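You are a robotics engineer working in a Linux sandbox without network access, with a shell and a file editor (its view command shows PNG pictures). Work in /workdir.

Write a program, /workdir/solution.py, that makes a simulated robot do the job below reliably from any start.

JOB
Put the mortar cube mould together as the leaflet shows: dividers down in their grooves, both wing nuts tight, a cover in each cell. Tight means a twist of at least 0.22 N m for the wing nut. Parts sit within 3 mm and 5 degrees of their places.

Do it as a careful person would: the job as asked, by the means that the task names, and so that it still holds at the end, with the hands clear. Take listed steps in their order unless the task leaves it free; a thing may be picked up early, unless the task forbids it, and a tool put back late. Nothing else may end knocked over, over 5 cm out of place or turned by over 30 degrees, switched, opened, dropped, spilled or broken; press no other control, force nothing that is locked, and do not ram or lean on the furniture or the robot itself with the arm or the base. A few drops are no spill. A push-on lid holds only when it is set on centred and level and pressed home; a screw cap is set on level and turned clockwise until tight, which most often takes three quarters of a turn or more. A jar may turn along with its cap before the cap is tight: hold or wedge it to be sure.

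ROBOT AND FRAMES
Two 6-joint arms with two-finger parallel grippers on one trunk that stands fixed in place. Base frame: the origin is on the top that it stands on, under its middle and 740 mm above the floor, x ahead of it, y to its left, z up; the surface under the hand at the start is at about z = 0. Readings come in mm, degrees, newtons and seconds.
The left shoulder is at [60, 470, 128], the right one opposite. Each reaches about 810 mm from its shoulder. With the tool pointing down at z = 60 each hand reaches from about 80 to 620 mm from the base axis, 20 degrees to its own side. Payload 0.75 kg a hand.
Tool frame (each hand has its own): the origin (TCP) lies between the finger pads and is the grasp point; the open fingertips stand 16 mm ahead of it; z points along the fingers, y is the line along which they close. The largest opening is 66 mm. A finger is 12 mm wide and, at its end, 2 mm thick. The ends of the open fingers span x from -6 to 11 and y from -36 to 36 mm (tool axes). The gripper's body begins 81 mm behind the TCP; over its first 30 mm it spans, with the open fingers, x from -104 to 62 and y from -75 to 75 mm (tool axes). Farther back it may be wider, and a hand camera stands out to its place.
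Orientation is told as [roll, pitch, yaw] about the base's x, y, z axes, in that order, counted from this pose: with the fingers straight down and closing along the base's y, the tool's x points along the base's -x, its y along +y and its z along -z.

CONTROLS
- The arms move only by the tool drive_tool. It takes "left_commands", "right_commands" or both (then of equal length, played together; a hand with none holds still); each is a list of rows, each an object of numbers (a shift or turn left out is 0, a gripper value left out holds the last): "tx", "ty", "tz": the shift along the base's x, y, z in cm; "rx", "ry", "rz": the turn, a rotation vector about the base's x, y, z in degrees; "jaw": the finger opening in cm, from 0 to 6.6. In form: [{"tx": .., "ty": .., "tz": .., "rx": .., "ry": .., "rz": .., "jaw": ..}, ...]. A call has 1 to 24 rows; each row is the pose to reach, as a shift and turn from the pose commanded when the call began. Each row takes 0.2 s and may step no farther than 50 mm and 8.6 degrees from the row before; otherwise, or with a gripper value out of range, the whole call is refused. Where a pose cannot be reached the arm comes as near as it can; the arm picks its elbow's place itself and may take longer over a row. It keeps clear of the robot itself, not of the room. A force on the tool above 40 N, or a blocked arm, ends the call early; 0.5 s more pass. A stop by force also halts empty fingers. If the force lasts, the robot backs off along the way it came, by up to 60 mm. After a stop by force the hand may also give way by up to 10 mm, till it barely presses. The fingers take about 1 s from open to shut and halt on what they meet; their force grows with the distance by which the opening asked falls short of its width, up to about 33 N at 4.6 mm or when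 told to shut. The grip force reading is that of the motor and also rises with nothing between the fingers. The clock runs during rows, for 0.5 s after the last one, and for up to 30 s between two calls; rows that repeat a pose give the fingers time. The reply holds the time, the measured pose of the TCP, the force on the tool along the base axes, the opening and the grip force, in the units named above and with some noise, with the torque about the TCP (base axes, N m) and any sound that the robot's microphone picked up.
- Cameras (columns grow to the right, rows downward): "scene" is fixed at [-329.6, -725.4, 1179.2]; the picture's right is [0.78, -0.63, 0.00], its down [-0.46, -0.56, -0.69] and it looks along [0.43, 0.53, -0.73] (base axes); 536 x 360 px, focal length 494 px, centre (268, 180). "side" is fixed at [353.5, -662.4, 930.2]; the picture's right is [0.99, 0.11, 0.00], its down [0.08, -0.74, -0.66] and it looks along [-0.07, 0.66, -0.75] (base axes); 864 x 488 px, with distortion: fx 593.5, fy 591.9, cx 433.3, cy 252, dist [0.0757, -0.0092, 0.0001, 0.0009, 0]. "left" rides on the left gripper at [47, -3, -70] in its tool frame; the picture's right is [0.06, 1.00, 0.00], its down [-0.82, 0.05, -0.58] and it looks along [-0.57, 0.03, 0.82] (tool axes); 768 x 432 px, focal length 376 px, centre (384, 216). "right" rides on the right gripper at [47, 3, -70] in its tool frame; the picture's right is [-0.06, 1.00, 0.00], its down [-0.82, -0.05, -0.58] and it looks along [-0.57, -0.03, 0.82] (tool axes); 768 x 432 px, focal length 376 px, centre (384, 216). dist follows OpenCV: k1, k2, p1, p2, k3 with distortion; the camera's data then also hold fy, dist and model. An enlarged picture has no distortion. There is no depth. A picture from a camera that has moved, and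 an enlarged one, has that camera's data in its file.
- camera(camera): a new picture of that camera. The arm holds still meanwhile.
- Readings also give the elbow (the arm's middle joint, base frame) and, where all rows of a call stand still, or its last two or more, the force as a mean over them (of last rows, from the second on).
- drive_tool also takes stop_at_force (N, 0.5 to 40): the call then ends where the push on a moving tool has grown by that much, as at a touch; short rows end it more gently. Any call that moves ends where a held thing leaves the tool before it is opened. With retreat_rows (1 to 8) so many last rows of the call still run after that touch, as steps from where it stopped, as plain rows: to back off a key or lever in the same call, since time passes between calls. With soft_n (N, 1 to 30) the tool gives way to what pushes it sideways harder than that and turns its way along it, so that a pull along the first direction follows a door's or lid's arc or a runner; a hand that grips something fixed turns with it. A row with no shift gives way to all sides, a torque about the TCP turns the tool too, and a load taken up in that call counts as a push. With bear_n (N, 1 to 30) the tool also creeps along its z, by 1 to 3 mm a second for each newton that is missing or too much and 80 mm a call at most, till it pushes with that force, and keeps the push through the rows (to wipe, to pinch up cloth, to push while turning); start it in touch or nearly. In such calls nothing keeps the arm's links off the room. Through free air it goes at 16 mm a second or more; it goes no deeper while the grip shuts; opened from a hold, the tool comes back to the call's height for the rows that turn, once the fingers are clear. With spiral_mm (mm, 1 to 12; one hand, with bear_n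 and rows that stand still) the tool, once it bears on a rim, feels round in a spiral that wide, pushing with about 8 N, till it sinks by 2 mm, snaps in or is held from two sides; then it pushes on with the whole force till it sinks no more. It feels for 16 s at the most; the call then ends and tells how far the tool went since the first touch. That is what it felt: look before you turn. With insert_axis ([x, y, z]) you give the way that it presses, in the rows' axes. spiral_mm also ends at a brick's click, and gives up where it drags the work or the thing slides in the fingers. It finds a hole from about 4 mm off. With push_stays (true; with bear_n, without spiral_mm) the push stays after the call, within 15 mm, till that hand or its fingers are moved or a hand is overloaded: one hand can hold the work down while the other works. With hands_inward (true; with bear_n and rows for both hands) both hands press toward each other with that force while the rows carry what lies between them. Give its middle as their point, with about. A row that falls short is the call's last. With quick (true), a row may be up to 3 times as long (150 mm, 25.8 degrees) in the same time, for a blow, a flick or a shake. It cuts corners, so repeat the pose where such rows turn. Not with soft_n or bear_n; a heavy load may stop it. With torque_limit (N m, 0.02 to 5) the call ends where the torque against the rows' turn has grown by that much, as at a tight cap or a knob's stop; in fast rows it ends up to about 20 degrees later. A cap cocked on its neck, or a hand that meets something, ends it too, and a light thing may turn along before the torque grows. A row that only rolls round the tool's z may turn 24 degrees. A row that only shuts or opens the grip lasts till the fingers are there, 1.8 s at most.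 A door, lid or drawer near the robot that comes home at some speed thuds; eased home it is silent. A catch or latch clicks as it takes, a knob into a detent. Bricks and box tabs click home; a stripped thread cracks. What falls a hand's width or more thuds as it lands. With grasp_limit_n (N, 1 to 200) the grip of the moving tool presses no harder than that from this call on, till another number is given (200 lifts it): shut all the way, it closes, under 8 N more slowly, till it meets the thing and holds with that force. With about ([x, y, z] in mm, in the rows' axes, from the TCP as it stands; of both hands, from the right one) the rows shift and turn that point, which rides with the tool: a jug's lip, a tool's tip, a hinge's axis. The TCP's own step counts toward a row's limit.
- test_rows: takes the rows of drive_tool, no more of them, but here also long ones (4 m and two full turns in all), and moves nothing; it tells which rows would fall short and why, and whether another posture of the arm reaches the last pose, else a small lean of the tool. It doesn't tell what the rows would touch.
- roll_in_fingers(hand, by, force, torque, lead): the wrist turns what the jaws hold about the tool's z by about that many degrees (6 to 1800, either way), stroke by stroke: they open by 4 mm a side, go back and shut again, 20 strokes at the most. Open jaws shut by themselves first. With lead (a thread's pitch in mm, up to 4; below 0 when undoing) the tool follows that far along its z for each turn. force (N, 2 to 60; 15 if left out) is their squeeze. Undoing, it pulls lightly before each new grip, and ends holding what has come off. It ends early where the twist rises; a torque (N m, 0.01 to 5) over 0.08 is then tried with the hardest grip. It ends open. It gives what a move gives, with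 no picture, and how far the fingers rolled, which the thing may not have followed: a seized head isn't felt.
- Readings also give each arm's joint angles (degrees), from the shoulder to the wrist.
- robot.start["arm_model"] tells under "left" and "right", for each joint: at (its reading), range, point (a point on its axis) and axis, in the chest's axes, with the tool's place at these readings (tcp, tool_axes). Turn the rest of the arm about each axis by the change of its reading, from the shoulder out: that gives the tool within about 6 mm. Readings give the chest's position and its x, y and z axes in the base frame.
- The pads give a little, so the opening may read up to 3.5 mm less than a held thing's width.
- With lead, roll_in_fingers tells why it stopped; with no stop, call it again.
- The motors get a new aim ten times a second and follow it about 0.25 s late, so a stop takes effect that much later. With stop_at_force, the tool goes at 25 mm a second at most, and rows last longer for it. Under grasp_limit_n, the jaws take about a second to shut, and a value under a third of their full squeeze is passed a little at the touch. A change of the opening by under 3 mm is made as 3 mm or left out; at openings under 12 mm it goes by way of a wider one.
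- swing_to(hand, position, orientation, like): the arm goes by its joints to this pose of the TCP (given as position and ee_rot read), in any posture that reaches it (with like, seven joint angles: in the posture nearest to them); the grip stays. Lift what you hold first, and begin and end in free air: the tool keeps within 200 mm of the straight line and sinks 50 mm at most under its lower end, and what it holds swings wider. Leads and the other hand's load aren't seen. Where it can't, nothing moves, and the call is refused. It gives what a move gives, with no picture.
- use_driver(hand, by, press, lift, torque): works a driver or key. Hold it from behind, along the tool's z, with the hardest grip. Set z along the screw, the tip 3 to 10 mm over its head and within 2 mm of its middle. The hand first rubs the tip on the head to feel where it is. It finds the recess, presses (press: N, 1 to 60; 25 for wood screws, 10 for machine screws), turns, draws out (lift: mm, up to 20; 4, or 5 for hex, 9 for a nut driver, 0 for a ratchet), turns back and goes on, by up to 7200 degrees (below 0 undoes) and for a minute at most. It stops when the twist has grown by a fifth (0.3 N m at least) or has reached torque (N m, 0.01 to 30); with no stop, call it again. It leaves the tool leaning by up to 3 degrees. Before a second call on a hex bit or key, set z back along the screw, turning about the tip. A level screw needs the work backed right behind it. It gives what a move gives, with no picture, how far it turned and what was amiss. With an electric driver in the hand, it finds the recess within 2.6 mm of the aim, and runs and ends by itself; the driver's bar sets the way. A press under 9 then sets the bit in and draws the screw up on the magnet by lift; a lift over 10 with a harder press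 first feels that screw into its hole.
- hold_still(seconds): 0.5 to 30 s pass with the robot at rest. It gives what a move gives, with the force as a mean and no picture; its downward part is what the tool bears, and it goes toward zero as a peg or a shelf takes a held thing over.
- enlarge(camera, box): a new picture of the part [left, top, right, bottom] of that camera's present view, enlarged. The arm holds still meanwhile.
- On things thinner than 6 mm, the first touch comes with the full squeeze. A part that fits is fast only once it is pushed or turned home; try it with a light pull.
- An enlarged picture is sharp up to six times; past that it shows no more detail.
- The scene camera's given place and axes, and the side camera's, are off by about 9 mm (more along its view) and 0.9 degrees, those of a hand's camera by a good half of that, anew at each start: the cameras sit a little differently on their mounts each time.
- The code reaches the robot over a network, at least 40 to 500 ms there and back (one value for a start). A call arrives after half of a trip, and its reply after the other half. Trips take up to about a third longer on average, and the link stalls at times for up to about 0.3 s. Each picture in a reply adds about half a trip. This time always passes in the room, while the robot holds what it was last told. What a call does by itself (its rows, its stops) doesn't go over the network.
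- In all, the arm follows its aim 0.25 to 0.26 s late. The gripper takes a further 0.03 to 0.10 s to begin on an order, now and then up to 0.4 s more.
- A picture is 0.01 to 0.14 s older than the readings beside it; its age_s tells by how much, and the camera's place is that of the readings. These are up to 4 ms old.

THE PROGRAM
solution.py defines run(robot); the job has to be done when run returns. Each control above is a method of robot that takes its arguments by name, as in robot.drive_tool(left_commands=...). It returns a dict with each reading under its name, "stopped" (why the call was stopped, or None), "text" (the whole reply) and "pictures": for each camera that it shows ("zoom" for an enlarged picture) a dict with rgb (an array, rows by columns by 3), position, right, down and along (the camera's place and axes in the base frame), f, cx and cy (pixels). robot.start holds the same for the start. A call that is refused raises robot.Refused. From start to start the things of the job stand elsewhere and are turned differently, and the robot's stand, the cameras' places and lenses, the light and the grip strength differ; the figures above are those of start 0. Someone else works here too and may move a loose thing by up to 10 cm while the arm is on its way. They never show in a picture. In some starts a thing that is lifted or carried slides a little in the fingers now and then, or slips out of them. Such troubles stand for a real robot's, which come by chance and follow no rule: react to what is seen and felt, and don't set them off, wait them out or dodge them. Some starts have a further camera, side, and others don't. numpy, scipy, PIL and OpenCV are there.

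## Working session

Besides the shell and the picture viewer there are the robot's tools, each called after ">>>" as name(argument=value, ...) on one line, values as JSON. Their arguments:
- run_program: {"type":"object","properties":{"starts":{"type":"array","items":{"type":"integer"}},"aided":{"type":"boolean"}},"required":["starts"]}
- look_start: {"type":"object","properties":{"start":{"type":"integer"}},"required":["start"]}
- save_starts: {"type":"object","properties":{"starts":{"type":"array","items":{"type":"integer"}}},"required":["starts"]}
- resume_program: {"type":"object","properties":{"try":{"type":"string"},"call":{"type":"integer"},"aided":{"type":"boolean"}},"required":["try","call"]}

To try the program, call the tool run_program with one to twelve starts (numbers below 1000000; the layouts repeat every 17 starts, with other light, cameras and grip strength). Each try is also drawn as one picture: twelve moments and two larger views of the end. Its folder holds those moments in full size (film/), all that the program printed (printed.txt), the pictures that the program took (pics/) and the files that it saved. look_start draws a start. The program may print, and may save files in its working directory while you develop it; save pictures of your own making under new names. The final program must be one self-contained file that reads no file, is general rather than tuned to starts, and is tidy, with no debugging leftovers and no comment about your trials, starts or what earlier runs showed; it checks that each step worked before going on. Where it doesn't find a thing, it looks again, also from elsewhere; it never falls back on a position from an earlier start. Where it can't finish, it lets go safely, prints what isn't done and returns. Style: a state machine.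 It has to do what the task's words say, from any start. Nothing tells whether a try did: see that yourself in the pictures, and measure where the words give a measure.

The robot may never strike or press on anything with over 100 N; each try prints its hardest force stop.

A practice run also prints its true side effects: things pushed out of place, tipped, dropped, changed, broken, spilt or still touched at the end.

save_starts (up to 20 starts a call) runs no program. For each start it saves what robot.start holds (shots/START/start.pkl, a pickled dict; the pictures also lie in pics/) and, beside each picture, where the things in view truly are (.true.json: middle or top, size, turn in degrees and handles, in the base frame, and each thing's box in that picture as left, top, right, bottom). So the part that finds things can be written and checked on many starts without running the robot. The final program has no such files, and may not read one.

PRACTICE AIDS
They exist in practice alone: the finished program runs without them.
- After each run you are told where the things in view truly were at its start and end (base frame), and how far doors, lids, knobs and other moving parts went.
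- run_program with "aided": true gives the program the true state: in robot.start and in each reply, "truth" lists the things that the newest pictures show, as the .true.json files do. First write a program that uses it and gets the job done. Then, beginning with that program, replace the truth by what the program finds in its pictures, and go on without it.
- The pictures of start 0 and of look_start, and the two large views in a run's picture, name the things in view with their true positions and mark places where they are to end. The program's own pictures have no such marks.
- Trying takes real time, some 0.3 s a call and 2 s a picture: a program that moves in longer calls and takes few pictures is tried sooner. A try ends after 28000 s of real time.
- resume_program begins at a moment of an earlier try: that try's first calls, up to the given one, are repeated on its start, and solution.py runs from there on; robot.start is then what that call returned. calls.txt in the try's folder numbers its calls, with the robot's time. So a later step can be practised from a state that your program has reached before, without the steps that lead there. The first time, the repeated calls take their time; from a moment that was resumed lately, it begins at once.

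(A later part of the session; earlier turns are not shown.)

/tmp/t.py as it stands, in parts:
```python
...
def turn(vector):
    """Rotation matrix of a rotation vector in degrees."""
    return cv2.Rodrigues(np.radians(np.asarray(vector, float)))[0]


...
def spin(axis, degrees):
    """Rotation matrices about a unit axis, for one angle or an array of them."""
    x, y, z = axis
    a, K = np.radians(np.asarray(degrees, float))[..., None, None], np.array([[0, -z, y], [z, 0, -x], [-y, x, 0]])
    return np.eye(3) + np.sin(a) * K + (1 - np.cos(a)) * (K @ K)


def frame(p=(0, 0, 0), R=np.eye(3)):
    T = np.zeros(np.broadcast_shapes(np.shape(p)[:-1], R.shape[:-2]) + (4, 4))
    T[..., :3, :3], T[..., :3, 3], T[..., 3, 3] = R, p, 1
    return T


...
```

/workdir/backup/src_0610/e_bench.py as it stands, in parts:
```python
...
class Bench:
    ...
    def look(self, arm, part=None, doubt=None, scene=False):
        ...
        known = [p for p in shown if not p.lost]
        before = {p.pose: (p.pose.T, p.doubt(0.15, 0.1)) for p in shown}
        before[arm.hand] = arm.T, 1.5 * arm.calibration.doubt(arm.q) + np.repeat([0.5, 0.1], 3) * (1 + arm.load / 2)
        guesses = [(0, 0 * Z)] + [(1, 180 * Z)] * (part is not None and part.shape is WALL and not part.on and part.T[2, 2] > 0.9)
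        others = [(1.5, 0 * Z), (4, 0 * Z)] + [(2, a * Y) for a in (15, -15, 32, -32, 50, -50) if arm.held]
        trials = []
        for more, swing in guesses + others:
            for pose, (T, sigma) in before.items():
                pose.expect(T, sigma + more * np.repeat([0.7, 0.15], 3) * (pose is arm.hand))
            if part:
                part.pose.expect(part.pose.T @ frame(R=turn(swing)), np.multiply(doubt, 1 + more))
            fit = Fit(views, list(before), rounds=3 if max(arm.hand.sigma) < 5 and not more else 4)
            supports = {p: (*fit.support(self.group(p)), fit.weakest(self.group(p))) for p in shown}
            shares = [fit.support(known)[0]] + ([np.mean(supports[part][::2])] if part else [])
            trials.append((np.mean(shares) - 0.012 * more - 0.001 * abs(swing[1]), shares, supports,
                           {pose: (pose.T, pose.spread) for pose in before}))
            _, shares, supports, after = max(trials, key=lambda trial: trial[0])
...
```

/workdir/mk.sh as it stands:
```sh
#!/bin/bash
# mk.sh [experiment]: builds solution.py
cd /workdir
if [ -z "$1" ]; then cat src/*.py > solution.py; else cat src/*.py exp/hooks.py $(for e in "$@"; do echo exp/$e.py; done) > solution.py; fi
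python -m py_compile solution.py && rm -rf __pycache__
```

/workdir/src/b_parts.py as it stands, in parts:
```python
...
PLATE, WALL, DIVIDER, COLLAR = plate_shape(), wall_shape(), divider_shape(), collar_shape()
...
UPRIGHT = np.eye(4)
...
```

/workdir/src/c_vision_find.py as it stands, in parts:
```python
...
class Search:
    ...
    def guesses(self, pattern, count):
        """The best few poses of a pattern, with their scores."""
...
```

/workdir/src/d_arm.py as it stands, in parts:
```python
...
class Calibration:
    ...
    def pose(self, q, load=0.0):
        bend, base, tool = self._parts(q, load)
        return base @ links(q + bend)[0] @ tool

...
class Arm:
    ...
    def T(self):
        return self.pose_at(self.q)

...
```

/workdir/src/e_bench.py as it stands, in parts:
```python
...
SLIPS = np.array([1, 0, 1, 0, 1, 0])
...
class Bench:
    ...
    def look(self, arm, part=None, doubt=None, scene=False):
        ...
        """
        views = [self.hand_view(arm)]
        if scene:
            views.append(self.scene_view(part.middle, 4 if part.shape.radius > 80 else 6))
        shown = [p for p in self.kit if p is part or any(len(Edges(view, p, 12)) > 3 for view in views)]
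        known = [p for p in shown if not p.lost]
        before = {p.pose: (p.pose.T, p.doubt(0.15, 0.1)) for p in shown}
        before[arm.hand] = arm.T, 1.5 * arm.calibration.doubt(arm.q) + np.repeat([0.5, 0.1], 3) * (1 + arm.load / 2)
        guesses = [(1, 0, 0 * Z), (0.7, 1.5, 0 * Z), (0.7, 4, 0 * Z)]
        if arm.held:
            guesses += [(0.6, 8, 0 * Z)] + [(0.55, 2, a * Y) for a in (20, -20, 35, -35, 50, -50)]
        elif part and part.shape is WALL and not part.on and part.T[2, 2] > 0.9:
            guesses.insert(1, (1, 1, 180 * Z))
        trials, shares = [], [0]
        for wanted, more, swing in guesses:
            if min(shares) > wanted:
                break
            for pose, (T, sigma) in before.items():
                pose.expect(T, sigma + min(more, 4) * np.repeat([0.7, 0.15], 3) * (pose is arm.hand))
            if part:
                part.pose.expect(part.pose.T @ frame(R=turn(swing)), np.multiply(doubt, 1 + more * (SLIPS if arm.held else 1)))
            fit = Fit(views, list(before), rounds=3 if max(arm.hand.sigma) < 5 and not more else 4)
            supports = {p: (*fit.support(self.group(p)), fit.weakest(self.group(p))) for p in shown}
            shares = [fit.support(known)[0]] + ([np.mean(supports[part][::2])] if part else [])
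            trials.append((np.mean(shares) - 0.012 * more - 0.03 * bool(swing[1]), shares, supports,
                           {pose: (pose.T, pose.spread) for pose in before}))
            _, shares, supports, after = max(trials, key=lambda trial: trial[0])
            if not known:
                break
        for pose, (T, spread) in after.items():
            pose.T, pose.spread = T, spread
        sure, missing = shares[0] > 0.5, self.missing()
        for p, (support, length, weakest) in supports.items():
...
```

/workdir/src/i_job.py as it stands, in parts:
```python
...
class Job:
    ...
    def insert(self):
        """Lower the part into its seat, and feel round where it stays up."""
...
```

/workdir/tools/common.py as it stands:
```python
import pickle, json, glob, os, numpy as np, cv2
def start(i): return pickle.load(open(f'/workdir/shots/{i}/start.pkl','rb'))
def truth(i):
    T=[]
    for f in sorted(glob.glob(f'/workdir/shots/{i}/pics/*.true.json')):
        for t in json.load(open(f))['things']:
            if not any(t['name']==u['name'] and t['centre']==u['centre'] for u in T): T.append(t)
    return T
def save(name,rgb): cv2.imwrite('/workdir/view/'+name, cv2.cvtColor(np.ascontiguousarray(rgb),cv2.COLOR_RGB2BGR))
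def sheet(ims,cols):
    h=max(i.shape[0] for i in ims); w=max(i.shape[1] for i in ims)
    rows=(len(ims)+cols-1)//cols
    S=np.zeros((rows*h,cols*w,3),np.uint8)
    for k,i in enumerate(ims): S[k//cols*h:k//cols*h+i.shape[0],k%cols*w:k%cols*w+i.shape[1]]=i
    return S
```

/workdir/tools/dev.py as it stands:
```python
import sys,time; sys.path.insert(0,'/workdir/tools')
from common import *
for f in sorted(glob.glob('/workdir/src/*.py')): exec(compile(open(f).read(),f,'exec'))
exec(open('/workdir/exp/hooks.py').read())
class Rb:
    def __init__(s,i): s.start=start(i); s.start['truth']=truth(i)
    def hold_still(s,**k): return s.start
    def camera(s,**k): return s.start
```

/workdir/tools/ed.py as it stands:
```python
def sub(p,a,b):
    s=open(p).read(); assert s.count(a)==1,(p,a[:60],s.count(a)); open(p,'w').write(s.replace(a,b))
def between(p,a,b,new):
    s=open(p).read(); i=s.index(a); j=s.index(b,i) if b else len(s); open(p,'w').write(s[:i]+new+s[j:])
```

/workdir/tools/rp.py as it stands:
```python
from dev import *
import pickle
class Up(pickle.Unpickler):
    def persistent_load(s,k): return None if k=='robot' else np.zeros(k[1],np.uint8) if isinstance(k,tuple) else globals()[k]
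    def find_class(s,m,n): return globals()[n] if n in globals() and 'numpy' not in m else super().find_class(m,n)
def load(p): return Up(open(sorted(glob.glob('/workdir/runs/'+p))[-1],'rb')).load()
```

```bash
cd /workdir; cat src/i_job.py
```

```text
# ---------------------------------------------------------------- the job


class State(Enum):
    SURVEY = auto()
    CALIBRATE = auto()
    CHOOSE = auto()
    SEEK = auto()
    REACH = auto()
    GRASP = auto()
    CARRY = auto()
    SET_DOWN = auto()
    INSERT = auto()
    RELEASE = auto()
    CHECK = auto()
    TIGHTEN = auto()
    RECOVER = auto()
    INSPECT = auto()
    DONE = auto()


class Job:
    """The state machine. Each state is the method of its name, which gives the next state."""

    PATIENCE = 12
    RUN_DOWN = 1750.0
    HOLD_DOUBT, SEAT_DOUBT = np.array([(1, 0.7, 1, 1.2, 2, 1.2), (1, 1, 1.5, 1.2, 1.2, 1.5)])

    def __init__(self, robot):
        self.robot, self.bench = robot, Bench(robot)
        self.steps = leaflet_steps(self.bench.plate, self.bench.all(WALL))
        self.move, self.wrenches, self.tightened = None, {}, 0
        self.setbacks, self.failed, self.sought = 0, [], []
        self.surveyed = self.inspected = False

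    def run(self):
        state = State.SURVEY
        while state is not State.DONE:
            try:
                state = getattr(self, state.name.lower())()
            except (Trouble, self.robot.Refused) as trouble:
                print("%s: %s" % (state.name.lower(), trouble))
                self.setbacks += 1
                state = State.RECOVER if self.setbacks < self.PATIENCE + 5 else State.DONE
        self.finish()

    @property
    def open_seats(self):
        """The empty seats of the first step that has any."""
        return next((empty for step in self.steps if (empty := self.empty(step))), [])

    def empty(self, seats):
        return [seat for seat in seats if not any(part.seat is seat for part in self.bench.kit)]

    @property
    def tight(self):
        return self.tightened == 3

    def progress(self):
        self.setbacks, self.failed, self.sought = 0, [], []

    def survey(self):
        """Find the kit with the scene camera."""
        bench = self.bench
        for arm in bench.arms:
            arm.find_camera()
        bench.park()
        view = bench.overview()
        for _ in range(2):
            bench.find_leaflet(view)
            bench.discover(view, far=True)
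            bench.align_scene([view], free=True)
        self.surveyed = True
        return State.CHOOSE

    def calibrate(self):
        """Learn where a hand truly is from looks at the kit in many postures."""
        bench = self.bench
        arm = next(arm for arm in bench.arms if not arm.calibration.ready)
        plate = np.array([330.0, 80, 0]) if bench.plate.lost else bench.plate.T[:3, 3]
        side = np.array([360, 100 + 290 * arm.side, 0])
        for share, roll, distance in ((0, 0, 330), (0.5, -50, 330), (1, 0, 330), (0, 70, 280), (1, 140, 280),
                                      (0, -70, 260), (1, -130, 260)):
            if bench.gaze([arm], plate + share * (side - plate), roll, distance):
                view = bench.look(arm)
                if arm.calibration.sightings:
                    bench.discover(view)
        if not arm.calibration.ready:
            raise Trouble("the %s hand's pictures do not fit the kit" % arm.name)
        bench.park()
        bench.align_scene([bench.scene_view(plate, zoom) for zoom in (2.5, 5)], free=False)
        return State.CHOOSE

    def choose(self):
        """Decide what is to be done next."""
        bench, seats = self.bench, self.open_seats
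        if self.setbacks >= self.PATIENCE:
            return State.DONE
        if not self.surveyed:
            return State.SURVEY
        if not all(arm.calibration.ready for arm in bench.arms):
            return State.CALIBRATE
        if any(part not in self.sought for part in bench.missing()):
            return State.SEEK
        if not seats:
            return State.DONE if self.inspected else State.INSPECT
        if seats[0].shape is COVER and not self.tight:
            return State.TIGHTEN
        parts = [p for p in bench.all(seats[0].shape) if not (p.seat or p.lost or bench.plate.lost)]
        if any(seat.takes(part) for seat in seats for part in parts):
            self.progress()
            return State.CHOOSE
        self.sought = self.sought if parts else []
        in_the_way = [part for part in parts if np.all(np.abs(carry(inv(bench.plate.T), part.middle)[:2]) < PLATE.points.max(0)[:2])]
        self.plan([Planner(bench, part) for part in in_the_way or parts], seats)
        return State.REACH

    def plan(self, planners, seats):
        """Take the cheapest Move that is in reach; one that has failed counts as dearer.

        Where there is none, the parts are to be looked for anew.
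        """
        def cost(move):
            return move.cost + 2 * sum(move.arm is old.arm and move.part is old.part
                                       and angle(move.grip.T[:3, 1], old.grip.T[:3, 1]) < 20 for old in self.failed)

        shape = (seats or [self.move.part])[0].shape
        upright = [UPRIGHT] + LEANING.get(shape, [])
        for rests, dearest in (([], 8), (upright, 25), (upright + FALLEN.get(shape, []), np.inf)):
            moves = sorted((move for planner in planners for move in planner.moves(seats, rests)), key=cost)
            for move in moves[:30]:
                if cost(move) < dearest and move.in_reach(self.bench):
                    self.move = move
                    return
        for planner in planners:
            self.bench.mark(planner.part, True)
        raise Trouble("no way is found to take a %s to its place" % shape.name)

    def seek(self):
        """Look for lost parts: where they were, with the scene camera, and then all over the table."""
        bench = self.bench

        def look_at(point, roll, distance=330, part=None):
            arms = sorted(bench.arms, key=lambda arm: norm(point - arm.shoulder))
            if bench.missing() and (arm := bench.gaze(arms, point, roll, distance)):
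                return bench.look(arm, part, part and part.doubt(1, 1))

        for part, (roll, distance) in itertools.product(bench.missing(), ((0, 290), (70, 240), (-70, 240))):
            if part.lost and part.T[0, 3] < 1000 and (view := look_at(part.middle * [1, 1, 0], roll, distance, part.on and part)):
                if part.lost and part.handled:
                    bench.rummage(view, part)
                bench.discover(view)
        if bench.missing():
            bench.park()
            bench.discover(bench.overview(), far=True)
        for roll, y, x in itertools.product((0, 70, -70), (-220, 0, 220, 440), (200, 440)):
            if view := look_at(np.array([x, y, 0.0]), roll):
                bench.discover(view)
        self.sought = bench.missing()
        self.setbacks += 3 * bool(self.sought)
        return State.CHOOSE

    def reach(self):
        """Bring the open hand before the part and look at it from there."""
        bench, move = self.bench, self.move
        before = move.part.T
        bench.travel(move.arm, move.taking(APPROACH), move.grip.opening)
        view = bench.look(move.arm, move.part, move.part.doubt(1.5, 1.5), scene=move.part.pose.sigma.all())
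        if move.part.support < 0.72:
            lost = move.part.lost
            bench.mark(move.part, True)
            bench.discover(view, least=max(move.part.support + 0.05, 0.52))
            bench.mark(move.part, lost and move.part.lost)
        if move.part.lost:
            raise Trouble("the %s is not where it was" % move.part.shape.name)
        off = step_between(before, move.part.T)
        if norm(off[:3]) > 5 or norm(off[3:]) > 6:
            raise Trouble("the %s has moved" % move.part.shape.name)
        return State.GRASP

    def grasp(self):
        """Shut the fingers on the part and lift it."""
        move = self.move
        arm, part = move.arm, move.part
        self.failed.append(move)
        arm.slide(move.taking(12), 100)
        arm.settle(move.taking(12), 1.2, 2)
        arm.slide(move.taking(), 50)
        arm.settle(move.taking(), 1.5, 2)
        if norm(arm.miss(move.taking())[0]) > 4:
            raise Trouble("the fingers do not get round the %s" % part.shape.name)
        if move.rise:
            arm.slide(shifted(move.taking(), -Z * 2.5), 15, relax=False, free=False)
            arm.relax()
        arm.grip(0)
        arm.wait()
        if not arm.grips(move.grip.width):
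            raise Trouble("the fingers have missed the %s" % part.shape.name)
        self.failed.pop()
        lift = 60 if part.on is self.bench.plate.pose else 25
        arm.held, part.handled = part, True
        if self.wrenches.pop(part, None):
            self.tightened = 0
        part.put(shifted(arm.T, -Z * move.rise) @ inv(move.grip.T), self.HOLD_DOUBT, arm.hand, inv(move.grip.T @ frame(PAD)))
        arm.slide(shifted(arm.T, Z * lift), 60)
        return State.CARRY

    def watch(self, planned=True):
        """See how the part sits in the hand; it has to sit much as the Move was planned for."""
        move = self.move
        move.part.pose.T = nudge(frame(PAD), SLIPS * step_between(frame(PAD), move.part.pose.T))
        self.bench.look(move.arm, move.part, self.HOLD_DOUBT * (1 + SLIPS * (not planned)), scene=True)
        if move.part.lost or not move.arm.grips(move.grip.width):
            raise Trouble("the %s is not seen in the hand" % move.part.shape.name)
        off = step_between(move.grip.T, move.hold)
        if planned and max(norm(off[:3]), norm(off[3:])) > 8:
            raise Trouble("the %s has slid in the fingers" % move.part.shape.name)

    def carry(self):
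        """Plan anew from the hold that the hand has got, and bring the part over its place."""
        bench = self.bench
        self.watch(planned=False)
        down = self.setbacks >= self.PATIENCE or sum(old.part is self.move.part for old in self.failed) % 3 == 2
        self.plan([Planner(bench, self.move.part, self.move)], [] if down else self.open_seats)
        move = self.move
        bench.travel(move.arm, move.setting(move.seat.depth + 12))
        self.watch()
        return State.INSERT if move.seat.on else State.SET_DOWN

    def set_down(self):
        """Stand the part on the table, to take it anew from there."""
        move = self.move
        end = max(move.early - 4, 0)
        move.arm.slide(move.setting(end + 5), 50, relax=False)
        move.arm.slide(move.setting(end - 1.5), 15, relax=False, free=False)
        return State.RELEASE

    def insert(self):
        """Lower the part into its seat, and feel round where it stays up."""
        move = self.move
        for attempt, aside in enumerate(0.9 * np.array([(0, 0), (0, 0), (0, 0), (1, 0), (-1, 0), (0, 1), (0, -1)])):
            self.line_up(aside)
            if (move.part.shape is not DIVIDER or self.probe(aside, 3.5 + attempt / 2)) and self.lower(aside):
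                return State.RELEASE
            move.arm.slide(shifted(move.arm.T, Z * 4), 20)
            self.watch()
        self.failed.append(move)
        raise Trouble("the %s does not go down" % move.part.shape.name)

    def line_up(self, aside):
        """Bring the part just over its seat. The joints are most exact in small steps that go on the same way."""
        move = self.move
        for within in (0.9, 1.0, 1.2, 1.5):
            for height in (11, 7.5, 4.5, 2):
                move.arm.slide(move.setting(move.seat.depth + height, aside), 30, relax=False)
                if height == 7.5:
                    self.watch()
            twist = np.radians(wrap(yaw_of(move.part.T) - yaw_of(move.place))) * move.part.shape.radius
            if np.hypot(norm(move.off[:2] - aside), twist) < within:
                return

    def probe(self, aside, depth):
        """Dip a part with blunt edges by a few mm, so that it hardly presses if it catches. True when it has entered."""
        move = self.move
        move.arm.slide(move.setting(move.seat.depth - depth, aside), 15, relax=False, free=False)
        self.watch(planned=False)
        return move.foot.max() < move.seat.depth - 1.1

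    def lower(self, aside):
        """Go down by stages for as long as the part follows. True when it is home, or will slide there."""
        move = self.move
        end = move.early or -4
        for height in [*np.arange(min(move.seat.depth, move.foot.max()) - 7, end + 4, -16), end, end - 2]:
            move.arm.slide(move.setting(height, aside), 20, relax=False, free=False)
            self.watch(planned=False)
            top, upright = move.foot.max(), angle(move.part.T[:3, 2], Z) < 5
            if top > max(height, 0) + 5.5 or not upright or height <= end and top < max(end, 0) + 3:
                break
        return top < move.seat.guided and upright

    def release(self):
        """Let go and back off."""
        move = self.move
        arm, part = move.arm, move.part
        arm.relax()
        if move.seat.on and move.foot.max() > 4:
            self.jog()
        arm.grip(move.grip.opening)
        arm.held = None
        if move.seat.on:
            part.put(move.place, self.SEAT_DOUBT, move.seat.on)
        else:
            part.lay(move.place, 3, 4)
        arm.slide(arm.T @ frame(-Z * APPROACH), 60)
        if move.seat.on:
            return State.CHECK
        self.bench.look(arm, part, part.pose.sigma)
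        self.setbacks += 1
        return State.CHOOSE

    def check(self):
        """See whether the part sits right, and from other sides if it doesn't seem to."""
        bench, move = self.bench, self.move
        for roll in (None, 70, -70):
            if roll is None or bench.gaze([move.arm], move.part.middle, roll, 220):
                move.part.put(move.place, self.SEAT_DOUBT, move.seat.on)
                bench.look(move.arm, move.part, self.SEAT_DOUBT, scene=True)
                if move.seat.takes(move.part):
                    print("a %s is in place" % move.part.shape.name)
                    self.progress()
                    return State.CHOOSE
        self.failed.append(move)
        raise Trouble("the %s does not sit right" % move.part.shape.name)

    def jog(self):
        """Rock a part that is not yet down between loose fingers, so that it slips off any edge that it rests on."""
        arm, middle = self.move.arm, self.move.arm.T
        arm.grip(self.move.grip.width + 4)
        for side in (1, -1, 1, 0):
            arm.slide(middle @ frame(Y * 4 * side), 20, free=False)

    def tighten(self):
        """One stroke at a nut. The collar rocks, so the first nut is run down before either is made tight."""
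        for nut in self.bench.all(NUT):
            self.wrenches[nut] = self.wrenches.get(nut) or Wrench(self.bench, nut)
        first, second = self.wrenches.values()
        if first.turned < self.RUN_DOWN - 20 and not self.tightened:
            if first.stroke(min(self.RUN_DOWN - first.turned, 180)):
                first.turned = self.RUN_DOWN
            return State.CHOOSE
        wrench = (second, first, second)[self.tightened]
        if wrench.stroke():
            print("a wing nut is tight after %.1f turns" % (wrench.turned / 360))
            self.tightened += 1
            self.progress()
        elif wrench.turned > 2 * self.RUN_DOWN:
            raise Trouble("a wing nut does not get tight")
        return State.CHOOSE

    def recover(self):
        """Get the hands free after a trouble, and go on with the part if it is still held."""
        bench, move = self.bench, self.move
        for arm in bench.arms:
            arm.wait()
            if arm.held and arm.grips(move.grip.width):
                bench.mark(arm.held, False)
                over = move.seat.depth + 12 - move.foot.min() if norm(move.off[:2]) < 30 and move.seat.on else 0
                arm.slide(shifted(arm.T, Z * max(over, 8)), 40)
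                return State.CARRY
            if arm.held:
                arm.held.lay(arm.held.T, 5, 5)
                bench.mark(arm.held, True)
                arm.held = None
            if arm.jaw == 0:
                arm.grip(move.grip.opening)
            if min(bench.terrain().hand_room(arm.T, arm.gap)) < 12:
                arm.slide(arm.T @ frame(-Z * 35), 60)
        return State.CHOOSE

    def inspect(self):
        """Look at the covers once more, now that all is together."""
        bench = self.bench
        arm = bench.gaze(bench.arms, bench.plate.T[:3, 3] + Z * WALL_TOP, 0, 240)
        for cover in bench.all(COVER) if arm else ():
            seat = cover.seat
            bench.look(arm, cover, self.SEAT_DOUBT, scene=True)
            if not seat.takes(cover):
                raise Trouble("a cover does not sit right")
        self.inspected = True
        return State.CHOOSE

    def finish(self):
        """Let go of what is held, take the hands away and tell what is left."""
        try:
            for arm in self.bench.arms:
                if arm.held:
                    arm.slide(shifted(arm.T, -Z * arm.held.T[2, 3]), 25, free=False, expect_stop=True, stop_at_force=12)
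                    arm.grip(self.move.grip.opening)
                    arm.held = None
                    arm.slide(shifted(arm.T, Z * 60), 60)
            self.bench.park()
        except (Trouble, self.robot.Refused) as trouble:
            print("finish: %s" % trouble)
        left = [seat.shape.name for step in self.steps for seat in self.empty(step)]
        left += [] if self.tight else ["tightening the wing nuts"]
        print("Not done: " + ", ".join(left) if left else "The mould is together.")


def run(robot):
    Job(robot).run()
```

```bash
cd /workdir; cat tools/t30.py; cat tools/t32.py; cat tools/rl.py; cat tools/sum.py
```

```text
# chain replay of held looks: t30.py run from to
from rl import *
run=sys.argv[1]; a,z=map(int,sys.argv[2:4]); last=None
for f in sorted(glob.glob('/workdir/runs/%s/looks/*.pkl'%run)):
    n=int(f[-8:-4])
    if not a<=n<=z: continue
    b,arm,part,doubt,scene,state=look_at(run,n)
    if not arm.held: last=None; continue
    if last is not None: part.pose.T=last
    planned=doubt[4]<3.9
    part.pose.T=nudge(frame(PAD),SLIPS*step_between(frame(PAD),part.pose.T))
    t0=time.time(); b.look(arm,part,Job.HOLD_DOUBT*(1+SLIPS*(not planned)),scene); last=part.pose.T
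    print(n,state[:3],part.shape.name[:4],v(step_between(frame(PAD),last)),'%.2f'%part.support,'%.1fs'%(time.time()-t0))
from rl import *
from common import sheet
run=sys.argv[1]; ims=[]
_f=Fit.__init__
def f(self,views,*a,**k):
    _f(self,views,*a,**k)
    es=[e for e in self.edges if e.body is part]
    print(v(step_between(frame(PAD),part.pose.T)),v([*self.support([part]),self.weakest([part])],2),[(len(e),round(float(e.matches().sum()),1)) for e in es])
    if len(ims)<2 or abs(step_between(frame(PAD),part.pose.T)[4])>45 and len(ims)<4: ims.extend(cv2.resize(draw(self,x)[...,::-1],(700,420)) for x in views)
Fit.__init__=f
b,arm,part,doubt,scene,state=look_at(run,int(sys.argv[2]))
part.pose.T=nudge(frame(PAD),SLIPS*step_between(frame(PAD),part.pose.T))
b.look(arm,part,Job.HOLD_DOUBT,scene)
cv2.imwrite('../view/a.png',sheet(ims,2))
from rp import *
import json,os,re
def picture(run,n):
    calls=[int(l.split()[0]) for l in open(run+'/calls.txt') if l.split()[3] in('camera','enlarge')]
    f=sorted((f for f in glob.glob(run+'/pics/*.json') if '/000_' not in f),key=lambda f:int(f.split('/')[-1].split('_')[0]))[calls.index(n)]; p=json.load(open(f)); p['rgb']=cv2.imread(f[:-4]+'png')[...,::-1].copy(); return f.split('_')[-1][:-5],p
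class Replay:
    def __init__(s,run,n): s.run,s.n=run,n
    def camera(s,**k):
        s.n+=1; name,p=picture(s.run,s.n); return {'pictures':{name:p}}
    enlarge=camera
def look_at(run,n):
    run=glob.glob('/workdir/runs/'+run)[0]
    b,arm,part,doubt,scene,state=Up(open('%s/looks/%04d.pkl'%(run,n),'rb')).load()
    b.robot=Replay(run,n); return b,arm,part,doubt,scene,state
def v(x,n=1): return '['+' '.join('%.*f'%(n,a) for a in np.ravel(x))+']'
import sys,glob,re
for d in sorted(glob.glob('/workdir/runs/%s*'%sys.argv[1])):
    L=open(d+'/log.txt').read().split('\n'); print('==',d.split('/')[-1],int(d.split('start')[-1])%17,L[-2][:90])
    c=0; lows=[]
    for l in L[:-2]:
        if '** a ' in l: c+=1
        elif re.search(r'\*\*|LOST|heard|Traceback|-> SPOT|lower False|discover.*\[\(.*\] missing \[\] $',l): print('  [%d]'%c,re.sub(r'\s+',' ',l.replace('; the commanded pose is now the measured one','').replace('the readings are from after the stop',''))[:150])
```

```bash
cd /workdir; cp -r src backup/src_0730; python - <<'E'
import sys; sys.path.insert(0,'tools')
from ed import *
sub('src/e_bench.py','np.mean(shares) - 0.012 * more - 0.03','np.mean(shares) - 0.012 * min(more, 4) - 0.03')
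E
./mk.sh dbg; cd tools; export OMP_NUM_THREADS=1; python t30.py 046_start120 200 230; python t32.py 046_start120 210
```

```text
210 car divi [-1.2 -0.3 20.2 -0.7 -8.3 1.1] 0.56 4.9s
216 car divi [1.9 -0.2 23.4 0.2 0.7 -0.5] 0.72 1.5s
220 car divi [1.9 -0.3 23.4 0.3 0.7 -0.4] 0.76 0.7s
224 car divi [1.9 -0.4 23.4 0.5 0.8 -0.2] 0.83 0.7s
228 ins divi [1.9 -0.3 23.5 0.4 0.8 -0.3] 0.83 0.7s
[2.2 -0.4 -0.5 -0.6 -0.9 -0.1] [0.32 253.90 0.15] [(116, 34.1), (62, 19.6)]
[2.2 -0.5 1.7 -0.7 -0.9 0.3] [0.33 260.88 0.16] [(117, 35.5), (63, 20.9)]
[2.2 -1.4 5.6 -2.1 -1.2 0.1] [0.41 245.72 0.16] [(102, 44.4), (62, 21.3)]
[2.4 -1.1 11.7 -1.2 -1.9 0.2] [0.48 272.22 0.24] [(97, 53.7), (70, 22.0)]
[1.3 -0.5 2.6 -0.2 7.0 -0.0] [0.30 265.26 0.15] [(128, 46.4), (60, 8.7)]
[2.1 -1.5 4.8 -1.9 -6.4 0.6] [0.45 199.75 0.21] [(101, 53.0), (44, 9.9)]
[-4.8 -0.2 6.5 -0.8 31.6 -0.2] [0.34 269.54 0.12] [(120, 50.4), (61, 6.5)]
[-1.3 0.1 7.6 -0.8 -42.9 0.5] [0.30 281.32 0.12] [(142, 49.1), (58, 7.4)]
[1.9 -0.5 2.9 -0.4 51.8 0.1] [0.26 257.88 0.13] [(124, 38.1), (63, 7.8)]
[-6.1 -0.3 0.0 -0.4 -48.9 0.8] [0.34 262.38 0.22] [(136, 54.5), (55, 7.5)]
```

```bash
cd /workdir; cat src/g_plan.py
```

```text
# ---------------------------------------------------------------- how to take a part and where to put it

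PAD = np.array([4.0, 0, 8])
APPROACH = 45.0


class Grip:
    """A way to hold a part: the hand's pose in the part's frame, and the width between the pads.

    The open hand may come with a lean, which the part takes on as the fingers shut.
    """

    def __init__(self, point, closing, along, width, slack, back=0.0, cost=0.0, lean=0.0):
        R = np.c_[np.cross(closing, along), closing, along]
        self.T, self.coming = (frame(point, R @ spin(X, a)) @ frame(-PAD - back * Z) for a in (0, lean))
        self.width, self.opening, self.cost = width, min(width + slack, FULL_OPENING), cost


def grips_of(shape):
    def family(point, closing, width, slack, tilt, along=-Z, cost=0.0, leans=(), **more):
        """Grips that close either way along a line, with the hand tilted about it by up to so many degrees."""
        ways = [(slack, 0, cost), (8, 0, cost + 1.5)] + [(slack, lean, cost + 1.5) for lean in leans]
        grips = [Grip(point, side * closing, spin(closing, a) @ along, width, play, cost=price, lean=lean, **more)
                 for side in (1, -1) for a in range(-tilt, tilt + 1, 10) for play, lean, price in ways]
        return [g for g in grips if Body(PALM, g.T).distance(Body(shape, UPRIGHT)) > 0]

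    def around(*more, **named):
        return [g for closing in spin(Z, range(0, 180, 30)) @ X for g in family(more[0], closing, *more[1:], **named)]

    def across_height(point, width, slack, alongs, **more):
        return [g for along in alongs for g in family(point, Z, width, slack, 40, along, cost=2, **more)]

    if shape is WALL:
        return family((0, 0, 34), Y, 14, 16, 50, leans=(-10, 10)) + across_height((0, 0, 25), 50, 16, (Y, -Y))
    if shape is DIVIDER:
        return (family((0, 0, 28), X, 6, 13, 60) + family((0, 0, 39), X, 6, 13, 50, cost=1.5)
                + family((0, 0, 30), Y, 57, 9, 130, cost=2) + family((0, 0, 41), Y, 57, 9, 40, cost=2.5)
                + across_height((0, 0, 25), 50, 14, (X, -X)))
    if shape is COLLAR:
        return [g for side in (-1, 1) for g in family((0, side * 31.45, 12), Y, 4, 16, 50)]
    if shape is SPACER:
        return around((0, 0, 12), 22, 16, 120)
    if shape is COVER:
        return around((0, 0, 31), 20, 18, 90) + [g for closing in (X, Y) for g in family((0, 0, 8), closing, 53, 12, 180, cost=3)]
    return family((0, 0, 19), X, 44, 14, 150, back=2.5) + across_height((0, 0, 6.5), 13, 14, (Y, -Y), back=4, leans=(-29, 29))


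GRIPS = {shape: grips_of(shape) for shape in (WALL, DIVIDER, COLLAR, SPACER, COVER, NUT)}


class Seat:
    """Where a part is to go: its poses that count as right, and how far below its entry it rests.

    From the height guided on down, the part slides home by itself; the fingers may let it go early where they
    would be in the way, and must where they would make it bind. A seat between parts shifts with their play.
    """

    def __init__(self, shape, poses, depth, guided=0.0, on=None, between=()):
        self.shape, self.poses, self.depth, self.guided = shape, np.array(poses), depth, guided
        self.on, self.between = on, between
        self.early = (24 if shape is COLLAR else 0, max(guided - 4, 0)) if on else (0, Planner.RISE)

    def places(self):
        play = sum(part.pose.T[:3, 3] * [1, 1, 0] / len(self.between) for part in self.between)
        return self.on.T @ shifted(self.poses, play) if self.on else self.poses

    def takes(self, part):
        """Count the part as fitted if it stands here, and tell whether it does."""
        T = inv(self.on.T) @ part.T
        pose = min(self.poses, key=lambda pose: abs(wrap(yaw_of(T) - yaw_of(pose))))
        off = step_between(*(each @ frame(self.shape.middle) for each in (pose, T)))
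        twist = abs(off[5]) if self.shape not in (SPACER, NUT) else 0
        right = not part.lost and norm(off[:2]) < 3 and abs(off[2]) < 2.5 and norm(off[3:5]) < 4.5 and twist < 5
        part.seat = self if right else None
        if right:
            part.put(self.on.T @ flat(*carry(T, self.shape.middle)[:2], yaw_of(T), pose[2, 3]), flatly(0.3, 0.3), self.on)
        return right


def leaflet_steps(plate, walls):
    """The seats on the plate, step by step."""
    def seats(shape, places, z, top, guided, step, between=()):
        return [Seat(shape, [flat(x, 0, yaw, z) for yaw in range(0, 360, step)], top - z, guided, plate.pose, between)
                for x in places]

    studs = (STUD_X, -STUD_X)
    return [[Seat(WALL, [flat(0, y, yaw, PLATE_TOP)], PIN_TOP - PLATE_TOP, 5, plate.pose)
             for y, yaw in ((PIN_Y, 0), (-PIN_Y, 180))],
            seats(DIVIDER, GROOVES, PLATE_TOP, WALL_TOP, 28, 180, walls),
            seats(COLLAR, [0], WALL_TOP, STUD_TOP, 30.5, 180),
            seats(SPACER, studs, LUG_TOP, STUD_TOP, 16, 15),
            seats(NUT, studs, THREAD_TOP, THREAD_TOP + 2, 2.5, 15),
            seats(COVER, CELLS, WALL_TOP - PLUG, WALL_TOP + 20, 3.5, 90, walls)]


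class Move:
    """One carry: the arm and the grip that take a part to one of a seat's poses.

    The hand takes it so many mm higher (rise) and lets it go so many mm higher (early) for the fingers to have room.
    """

    def __init__(self, cost, part, arm, grip, seat, number, rise, early):
        self.cost, self.part, self.arm, self.grip = cost, part, arm, grip
        self.seat, self.number, self.rise, self.early = seat, number, rise, early

    @property
    def place(self):
        return self.seat.places()[self.number]

    @property
    def off(self):
        """Where the part is, from its place along the base's axes."""
        return self.part.T[:3, 3] - self.place[:3, 3]

    @property
    def foot(self):
        """How high the corners of the part's foot are over its place."""
        points = self.part.shape.points
        return carry(inv(self.place) @ self.part.T, points[points[:, 2] < 0.1])[:, 2]

    @property
    def hold(self):
        """The hand's pose in the part's frame."""
        return inv(self.part.T) @ self.arm.hand.T

    def taking(self, back=0.0):
        return shifted(self.part.T @ self.grip.coming @ frame(-Z * back), Z * self.rise)

    def setting(self, height, aside=(0, 0)):
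        """The hand's pose that has the part so high over its place."""
        return shifted(self.place, np.r_[aside, height]) @ (self.hold if self.arm.held else self.grip.T)

    def in_reach(self, bench):
        taking = self.arm.held or bench.reaches(self.arm, [self.taking(APPROACH), self.taking()])
        return taking and bench.reaches(self.arm, [self.setting(self.seat.depth + 12), self.setting(self.early)])


class Planner:
    """Chooses how a part gets to a seat with the most room, if need be by way of free spots on the table.

    Its costs are arrays by arm, pose and grip, and infinite for what cannot be done.
    """

    RELAY, RISE = 4.0, 10.5

    def __init__(self, bench, part, carry=None):
        """With carry, the Move that has the part in hand, it goes on from the hold that the hand has."""
        self.bench, self.part, self.terrain = bench, part, bench.terrain(but=part)
        self.grips = list(GRIPS[part.shape])
        if carry:
            self.grips.append(copy.copy(carry.grip))
            self.grips[-1].T, self.grips[-1].cost = carry.hold, np.inf
        self.openings, self.costs = np.array([(g.opening, g.cost) for g in self.grips]).T
        self.holds, self.comings = np.array([(g.T, g.coming) for g in self.grips]).swapaxes(0, 1)
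        if carry:
            self.start, self.rises = np.full((2, 1, len(self.grips)), np.inf), np.zeros((1, len(self.grips)))
            self.start[bench.arms.index(carry.arm), 0, -1] = 0
        else:
            self.start, self.rises = self.taking(part.T[None])

    def batches(self, poses, holds, wanted):
        """For each opening: the numbers of the poses and grips that leave the hand steep enough, and its poses there."""
        steep = (poses[:, 2] @ holds[:, :, 2].T < -0.45) & wanted
        for opening in set(self.openings):
            pose, grip = np.nonzero(steep & (self.openings == opening))
            if len(pose):
                yield opening, pose, grip, poses[pose] @ holds[grip]

    def strain(self, hands, opening):
        """The cost, by arm and column, of the open hand being at the poses in all these rows."""
        hands = np.array(hands)
        costs = np.array([arm.strain(arm.joints(hands)).max(0) for arm in self.bench.arms])
        for hand in hands:
            chosen = np.isfinite(costs).any(0)
            fingers, palm = self.terrain.hand_room(hand[chosen], opening)
            cramped = ((3 / fingers.clip(1)) ** 2 + (12 / palm.clip(1)) ** 2) / len(hands)
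            costs[:, chosen] += np.where((fingers < 1) | (palm < 4), np.inf, cramped)
        return costs + (np.degrees(np.arccos(-hands[0, :, 2, 2].clip(-1, 1))) / 35) ** 2

    def taking(self, poses):
        """The costs of taking the part from these poses, and how far the hand is raised for it."""
        costs, rises = np.full((2, len(poses), len(self.grips)), np.inf), np.zeros((len(poses), len(self.grips)))
        for opening, pose, grip, hands in self.batches(poses, self.comings, np.isfinite(self.costs)):
            rise = self.terrain.rise(hands, opening)
            pose, grip, hands, rise = (column[rise < self.RISE] for column in (pose, grip, hands, rise))
            hands, rises[pose, grip] = shifted(hands, np.outer(rise, Z)), np.maximum(rise - 1, 0)
            costs[:, pose, grip] = self.strain([hands @ frame(-Z * back) for back in (0, 20, APPROACH)], opening) + (rise / 5) ** 2
        return self.costs + costs, rises

    def early(self, seat, hands, opening):
        rise = self.terrain.rise(hands, opening)
        return np.clip(rise + 3 * (rise > 0), *seat.early)

    def setting(self, seat, wanted=True):
        costs = np.full((2, len(seat.poses), len(self.grips)), np.inf)
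        for opening, pose, grip, hands in self.batches(seat.places(), self.holds, wanted):
            early = self.early(seat, hands, opening)
            low, high = shifted(hands, np.outer(early, Z)), shifted(hands, Z * (seat.depth + 8))
            fall = (early - seat.early[0]) / (12 if seat.on else 1)
            costs[:, pose, grip] = self.strain([low, high, low @ frame(-Z * 30)], opening) + fall
        return costs

    def spots(self, rests):
        """A seat made of these rests at places on the table that are well clear of everything."""
        shape = self.part.shape
        x, y = np.mgrid[190:470:20, -230:340:20].reshape(2, -1)
        points, skin = np.c_[x, y, 0 * x], np.vstack([shape.points, shape.skin[::3]])
        points = points[np.all([norm((points - arm.shoulder)[:, :2], axis=1) > 290 for arm in self.bench.arms], 0)]
        poses = frame(points)[:, None] @ frame(R=spin(Z, np.arange(0, 360, 30)))

        def free(poses, rest):
            return self.terrain.room(poses, carry(rest, skin) * [1, 1, 0])[0] >= 12

        ring = np.vstack([r * spin(Z, np.arange(0, 360, 15)) @ X + Z * r / 2 for r in (25, 50, 80, 110)])
        openness = sum(self.terrain.room(frame(points), piece)[0] for piece in np.split(ring, 16))
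        worth, chosen = np.where(free(poses, UPRIGHT).any(1), openness - norm(points - [280, 0, 0], axis=1) / 5, -np.inf), []
        for _ in range(4):
            best = np.argmax(worth)
            if np.isfinite(worth[best]):
                chosen += [T @ rest for rest in rests for T in poses[best][free(poses[best], rest)]]
            worth[norm(points - points[best], axis=1) < 90] = -np.inf
        return Seat(shape, chosen, 6 + shape.radius / 4)

    def options(self, seats, rests):
        """Seats that the part may go to next, with the costs from there on; rests are those allowed on the way."""
        options = [(seat, self.setting(seat, bool(rests) or np.isfinite(self.start).any(0))) for seat in seats]
        if rests and len((spots := self.spots(rests)).poses):
            by_spot = setting = self.setting(spots)
            if seats:
                retaking = self.taking(np.array([settled(spots.shape, T)[0] for T in spots.poses]))[0]
                onward = np.min([costs.min(1, keepdims=True) for _, costs in options], 0)
                for _ in range(3):
                    by_spot = setting + self.RELAY + (retaking + onward).min((0, 2))[:, None]
                    onward = np.minimum(onward, by_spot.min(1, keepdims=True))
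            options.append((spots, by_spot))
        return options

    def moves(self, seats, rests):
        """The cheapest few Moves toward these seats; with no seats, just to the table."""
        moves = []
        for seat, costs in self.options(seats, rests):
            costs = costs + self.start
            for index in np.argsort(costs, None)[:40]:
                arm, number, grip = np.unravel_index(index, costs.shape)
                if np.isfinite(costs.flat[index]):
                    early = self.early(seat, seat.places()[[number]] @ self.holds[grip], self.openings[grip])[0]
                    moves.append(Move(costs.flat[index], self.part, self.bench.arms[arm], self.grips[grip], seat, number,
                                      self.rises[0, grip], early))
        return moves
```

```bash
cd /workdir; python - <<'E'
import sys; sys.path.insert(0,'tools')
from ed import *
p='src/e_bench.py'
between(p,'        guesses = [(1, 0, 0 * Z)','        trials, shares = [], [0]','''        guesses = [(1, 0, 0, UPRIGHT), (0.7, 1.5, 0.02, UPRIGHT), (0.7, 4, 0.05, UPRIGHT)]
        if arm.held:
            guesses += [(0.6, 2, 0.055, frame(-slide * SLIPS[:3] * arm.T[2, :3])) for slide in (11, 22)]
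            guesses += [(0.55, 2, 0.055, frame(R=spin(Y, swing))) for swing in (20, -20, 35, -35, 50, -50)]
        elif part and part.shape is WALL and not part.on and part.T[2, 2] > 0.9:
            guesses.insert(1, (1, 1, 0.01, frame(R=spin(Z, 180))))
''')
sub(p,'for wanted, more, swing in guesses:','for wanted, more, handicap, change in guesses:')
sub(p,'sigma + min(more, 4) * np.repeat','sigma + more * np.repeat')
sub(p,'part.pose.T @ frame(R=turn(swing)), np.multiply','part.pose.T @ change, np.multiply')
sub(p,'''trials.append((np.mean(shares) - 0.012 * min(more, 4) - 0.03 * bool(swing[1]), shares, supports,
                           {pose: (pose.T, pose.spread) for pose in before}))''','''trials.append((np.mean(shares) - handicap, shares, supports, {pose: (pose.T, pose.spread) for pose in before}))''')
E
sed -n '/def look/,/if not known/p' src/e_bench.py; cat tools/ed.py
./mk.sh dbg; cd tools; export OMP_NUM_THREADS=1; python t30.py 046_start120 200 230; python t30.py 046_start122 300 400
```

```text
    def look(self, arm, part=None, doubt=None, scene=False):
        """Fit the hand and the things in sight to new pictures; what they don't bear out counts as lost.

        A part that is asked for may be off by its given doubt or some times more, a loose wall may face
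        the other way, and a held part may have slid or swung between the pads. Gives the hand's view.
        """
        views = [self.hand_view(arm)]
        if scene:
            views.append(self.scene_view(part.middle, 4 if part.shape.radius > 80 else 6))
        shown = [p for p in self.kit if p is part or any(len(Edges(view, p, 12)) > 3 for view in views)]
        known = [p for p in shown if not p.lost]
        before = {p.pose: (p.pose.T, p.doubt(0.15, 0.1)) for p in shown}
        before[arm.hand] = arm.T, 1.5 * arm.calibration.doubt(arm.q) + np.repeat([0.5, 0.1], 3) * (1 + arm.load / 2)
        guesses = [(1, 0, 0, UPRIGHT), (0.7, 1.5, 0.02, UPRIGHT), (0.7, 4, 0.05, UPRIGHT)]
        if arm.held:
            guesses += [(0.6, 2, 0.055, frame(-slide * SLIPS[:3] * arm.T[2, :3])) for slide in (11, 22)]
            guesses += [(0.55, 2, 0.055, frame(R=spin(Y, swing))) for swing in (20, -20, 35, -35, 50, -50)]
        elif part and part.shape is WALL and not part.on and part.T[2, 2] > 0.9:
            guesses.insert(1, (1, 1, 0.01, frame(R=spin(Z, 180))))
        trials, shares = [], [0]
        for wanted, more, handicap, change in guesses:
            if min(shares) > wanted:
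                break
            for pose, (T, sigma) in before.items():
                pose.expect(T, sigma + more * np.repeat([0.7, 0.15], 3) * (pose is arm.hand))
            if part:
                part.pose.expect(part.pose.T @ change, np.multiply(doubt, 1 + more * (SLIPS if arm.held else 1)))
            fit = Fit(views, list(before), rounds=3 if max(arm.hand.sigma) < 5 and not more else 4)
            supports = {p: (*fit.support(self.group(p)), fit.weakest(self.group(p))) for p in shown}
            shares = [fit.support(known)[0]] + ([np.mean(supports[part][::2])] if part else [])
            trials.append((np.mean(shares) - handicap, shares, supports, {pose: (pose.T, pose.spread) for pose in before}))
            _, shares, supports, after = max(trials, key=lambda trial: trial[0])
            if not known:
def sub(p,a,b):
    s=open(p).read(); assert s.count(a)==1,(p,a[:60],s.count(a)); open(p,'w').write(s.replace(a,b))
def between(p,a,b,new):
    s=open(p).read(); i=s.index(a); j=s.index(b,i) if b else len(s); open(p,'w').write(s[:i]+new+s[j:])
210 car divi [2.0 -0.1 23.5 -0.4 0.5 -0.3] 0.78 2.1s
216 car divi [1.9 -0.2 23.4 0.2 0.7 -0.5] 0.72 0.7s
220 car divi [1.9 -0.3 23.4 0.3 0.7 -0.4] 0.76 0.7s
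224 car divi [1.9 -0.4 23.4 0.5 0.8 -0.2] 0.83 0.7s
228 ins divi [1.9 -0.3 23.5 0.4 0.8 -0.3] 0.83 0.7s
314 car divi [0.6 0.6 0.8 -1.2 -0.5 -0.2] 0.77 0.6s
320 car divi [1.0 -0.1 0.8 0.1 0.7 0.2] 0.63 2.1s
324 ins divi [0.7 -0.1 1.1 0.1 -0.4 -0.2] 0.74 1.3s
329 ins divi [0.7 0.1 1.2 -0.0 0.4 0.0] 0.64 2.0s
332 ins divi [0.7 -0.0 1.1 0.0 0.4 0.1] 0.81 0.6s
336 car divi [-1.7 1.4 7.9 -2.3 -5.1 -0.6] 0.71 1.4s
342 car divi [0.4 0.6 0.6 -1.5 -0.4 -0.2] 0.83 0.6s
378 car divi [-5.4 0.1 6.3 -0.1 -0.8 -0.2] 0.95 0.3s
383 car divi [-5.5 0.1 6.5 0.2 1.2 -0.2] 0.78 0.3s
```

```bash
cd /workdir/tools; export OMP_NUM_THREADS=1; (python t20.py 0 1 2 3 4 5 6 7 8 9 10 11 12 13 14 15 16 > /tmp/t20.txt 2>&1 &) ; sleep 1; cat t20.py
```

```text
from dev import *
class R3(Rb):
    Refused=KeyError
def job_for(k):
    r=R3(k); j=Job(r); b=j.bench; b.reaches=lambda *a:True
    tr=r.start['truth']; used=[]
    for t in tr:
        s=KIND.get(t['name'])
        if s and s is not DIVIDER and s is not RACK:
            p=next((p for p in b.all(s) if p.lost),None)
            if p: p.lay(true_T(t),1,1); b.mark(p,False)
    D=[t for t in tr if t['name']=='divider']; c=np.mean([t['centre'] for t in D],0)
    rack=b.all(RACK)[0]; rack.lay(flat(c[0],c[1],D[0]['yaw']),1,1); b.mark(rack,False)
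    far=max(carry(p.T,p.shape.points)[:,0].max() for p in b.kit if not p.lost and -90<p.T[1,3]<300)
    b.leaflet=Body(LEAFLET,flat(max(535,far+16),100,0)); b.take_in(b.leaflet)
    return j
if __name__=='__main__':
  for k in map(int,sys.argv[1:]):
    j=job_for(k); b=j.bench; out=[]
    if b.missing(): out.append('MISSING %s'%[p.shape.name for p in b.missing()])
    try:
      while seats:=j.open_seats:
        if seats[0].shape is COVER and not j.tight:
            for n in b.all(NUT):
                w=Wrench(b,n); out.append('W%s t%.0f q%.0f span%.0f'%(w.arm.name[0],angle(w.axis,-Z),w.arm.joints(w.hand(0))[2],w.high-w.low))
            j.tightened=3
        parts=[p for p in b.all(seats[0].shape) if not (p.seat or p.lost)]
        j.plan([Planner(b,p) for p in parts],seats); m=j.move
        q=[m.arm.joints(T)[2] for T in (m.taking(),m.setting(0))]; t=[angle(T[:3,2],-Z) for T in (m.taking(),m.setting(0))]
        if m.cost>2.5 or min(q)<50 or not m.seat.on: out.append('%s%s %s c%.1f t%.0f/%.0f q%.0f/%.0f%s'%(m.part.shape.name[:3],'' if m.seat.on else '*',m.arm.name[0],m.cost,*t,*q,' E%d'%m.early*bool(m.early)+' L'*(not np.allclose(m.grip.T,m.grip.coming))+' N'*(m.grip.opening-m.grip.width==8)))
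        if m.seat.on: m.part.put(m.place,(1,1),m.seat.on); m.seat.takes(m.part)
        else: m.part.lay(m.place,1,1)
    except Trouble as e: out.append(str(e).upper())
    print(k,' | '.join(out))
```

>>> run_program(starts=[150])

```text
start 150: the program ran to its end; ended at 1777 s after 1045 calls; force stops 0; side effects: none; picture: runs/047_start150/film.png
truly, at the start (base frame, mm): mould plate middle [213.0, 44.0, 49.0], turned 1.0 degrees; mould wall middle [447.0, 239.0, 25.0], turned -95.0 degrees; mould wall middle [468.0, -4.0, 25.0], turned -90.0 degrees; divider middle [344.0, 286.0, 31.0], turned -112.0 degrees; divider middle [331.0, 252.0, 31.0], turned -112.0 degrees; divider middle [317.0, 219.0, 31.0], turned -112.0 degrees; divider middle [304.0, 186.0, 31.0], turned -112.0 degrees; filling collar middle [289.0, -236.0, 10.0], turned 11.0 degrees; spacer middle [144.0, 202.0, 10.0], turned 150.0 degrees; spacer middle [397.0, -35.0, 10.0], turned 90.0 degrees; cell cover middle [243.0, 447.0, 20.0], turned -150.0 degrees; cell cover middle [416.0, 573.0, 20.0], turned -38.0 degrees; cell cover middle [419.0, 414.0, 20.0], turned -128.0 degrees; wing nut middle [225.0, -53.0, 9.0], turned -2.0 degrees; wing nut middle [493.0, 221.0, 9.0], turned -94.0 degrees; pier brick middle [438.0, -359.0, 17.0], turned 93.0 degrees
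truly, at the end (base frame, mm): mould plate middle [213.0, 43.0, 49.0], turned 1.0 degrees; mould wall middle [212.0, 75.0, 39.0], turned 1.0 degrees; mould wall middle [213.0, 11.0, 39.0], turned -179.0 degrees; divider middle [240.0, 44.0, 39.0], turned -179.0 degrees; divider middle [185.0, 43.0, 39.0], turned -179.0 degrees; divider middle [296.0, 46.0, 39.0], turned 1.0 degrees; divider middle [128.0, 41.0, 39.0], turned -179.0 degrees; filling collar middle [213.0, 43.0, 74.0], turned -179.0 degrees; spacer middle [86.0, 41.0, 80.0], turned 159.0 degrees; spacer middle [339.0, 47.0, 80.0], turned 90.0 degrees; cell cover middle [243.0, 447.0, 20.0], turned -150.0 degrees; cell cover middle [416.0, 573.0, 20.0], turned -38.0 degrees; cell cover middle [419.0, 414.0, 20.0], turned -128.0 degrees; wing nut middle [339.0, 46.0, 109.0], turned -164.0 degrees; wing nut middle [415.0, 156.0, 12.0], turned 180.0 degrees; keystone middle [474.0, -780.0, 36.0], turned -95.0 degrees
564 insert: the divider has slid in the fingers
581 carry: the divider has slid in the fingers
619 insert: the divider has slid in the fingers
644 insert: the divider has slid in the fingers
672 insert: the divider is not seen in the hand
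1777 Not done: wing nut, cover, cover, cover, tightening the wing
```

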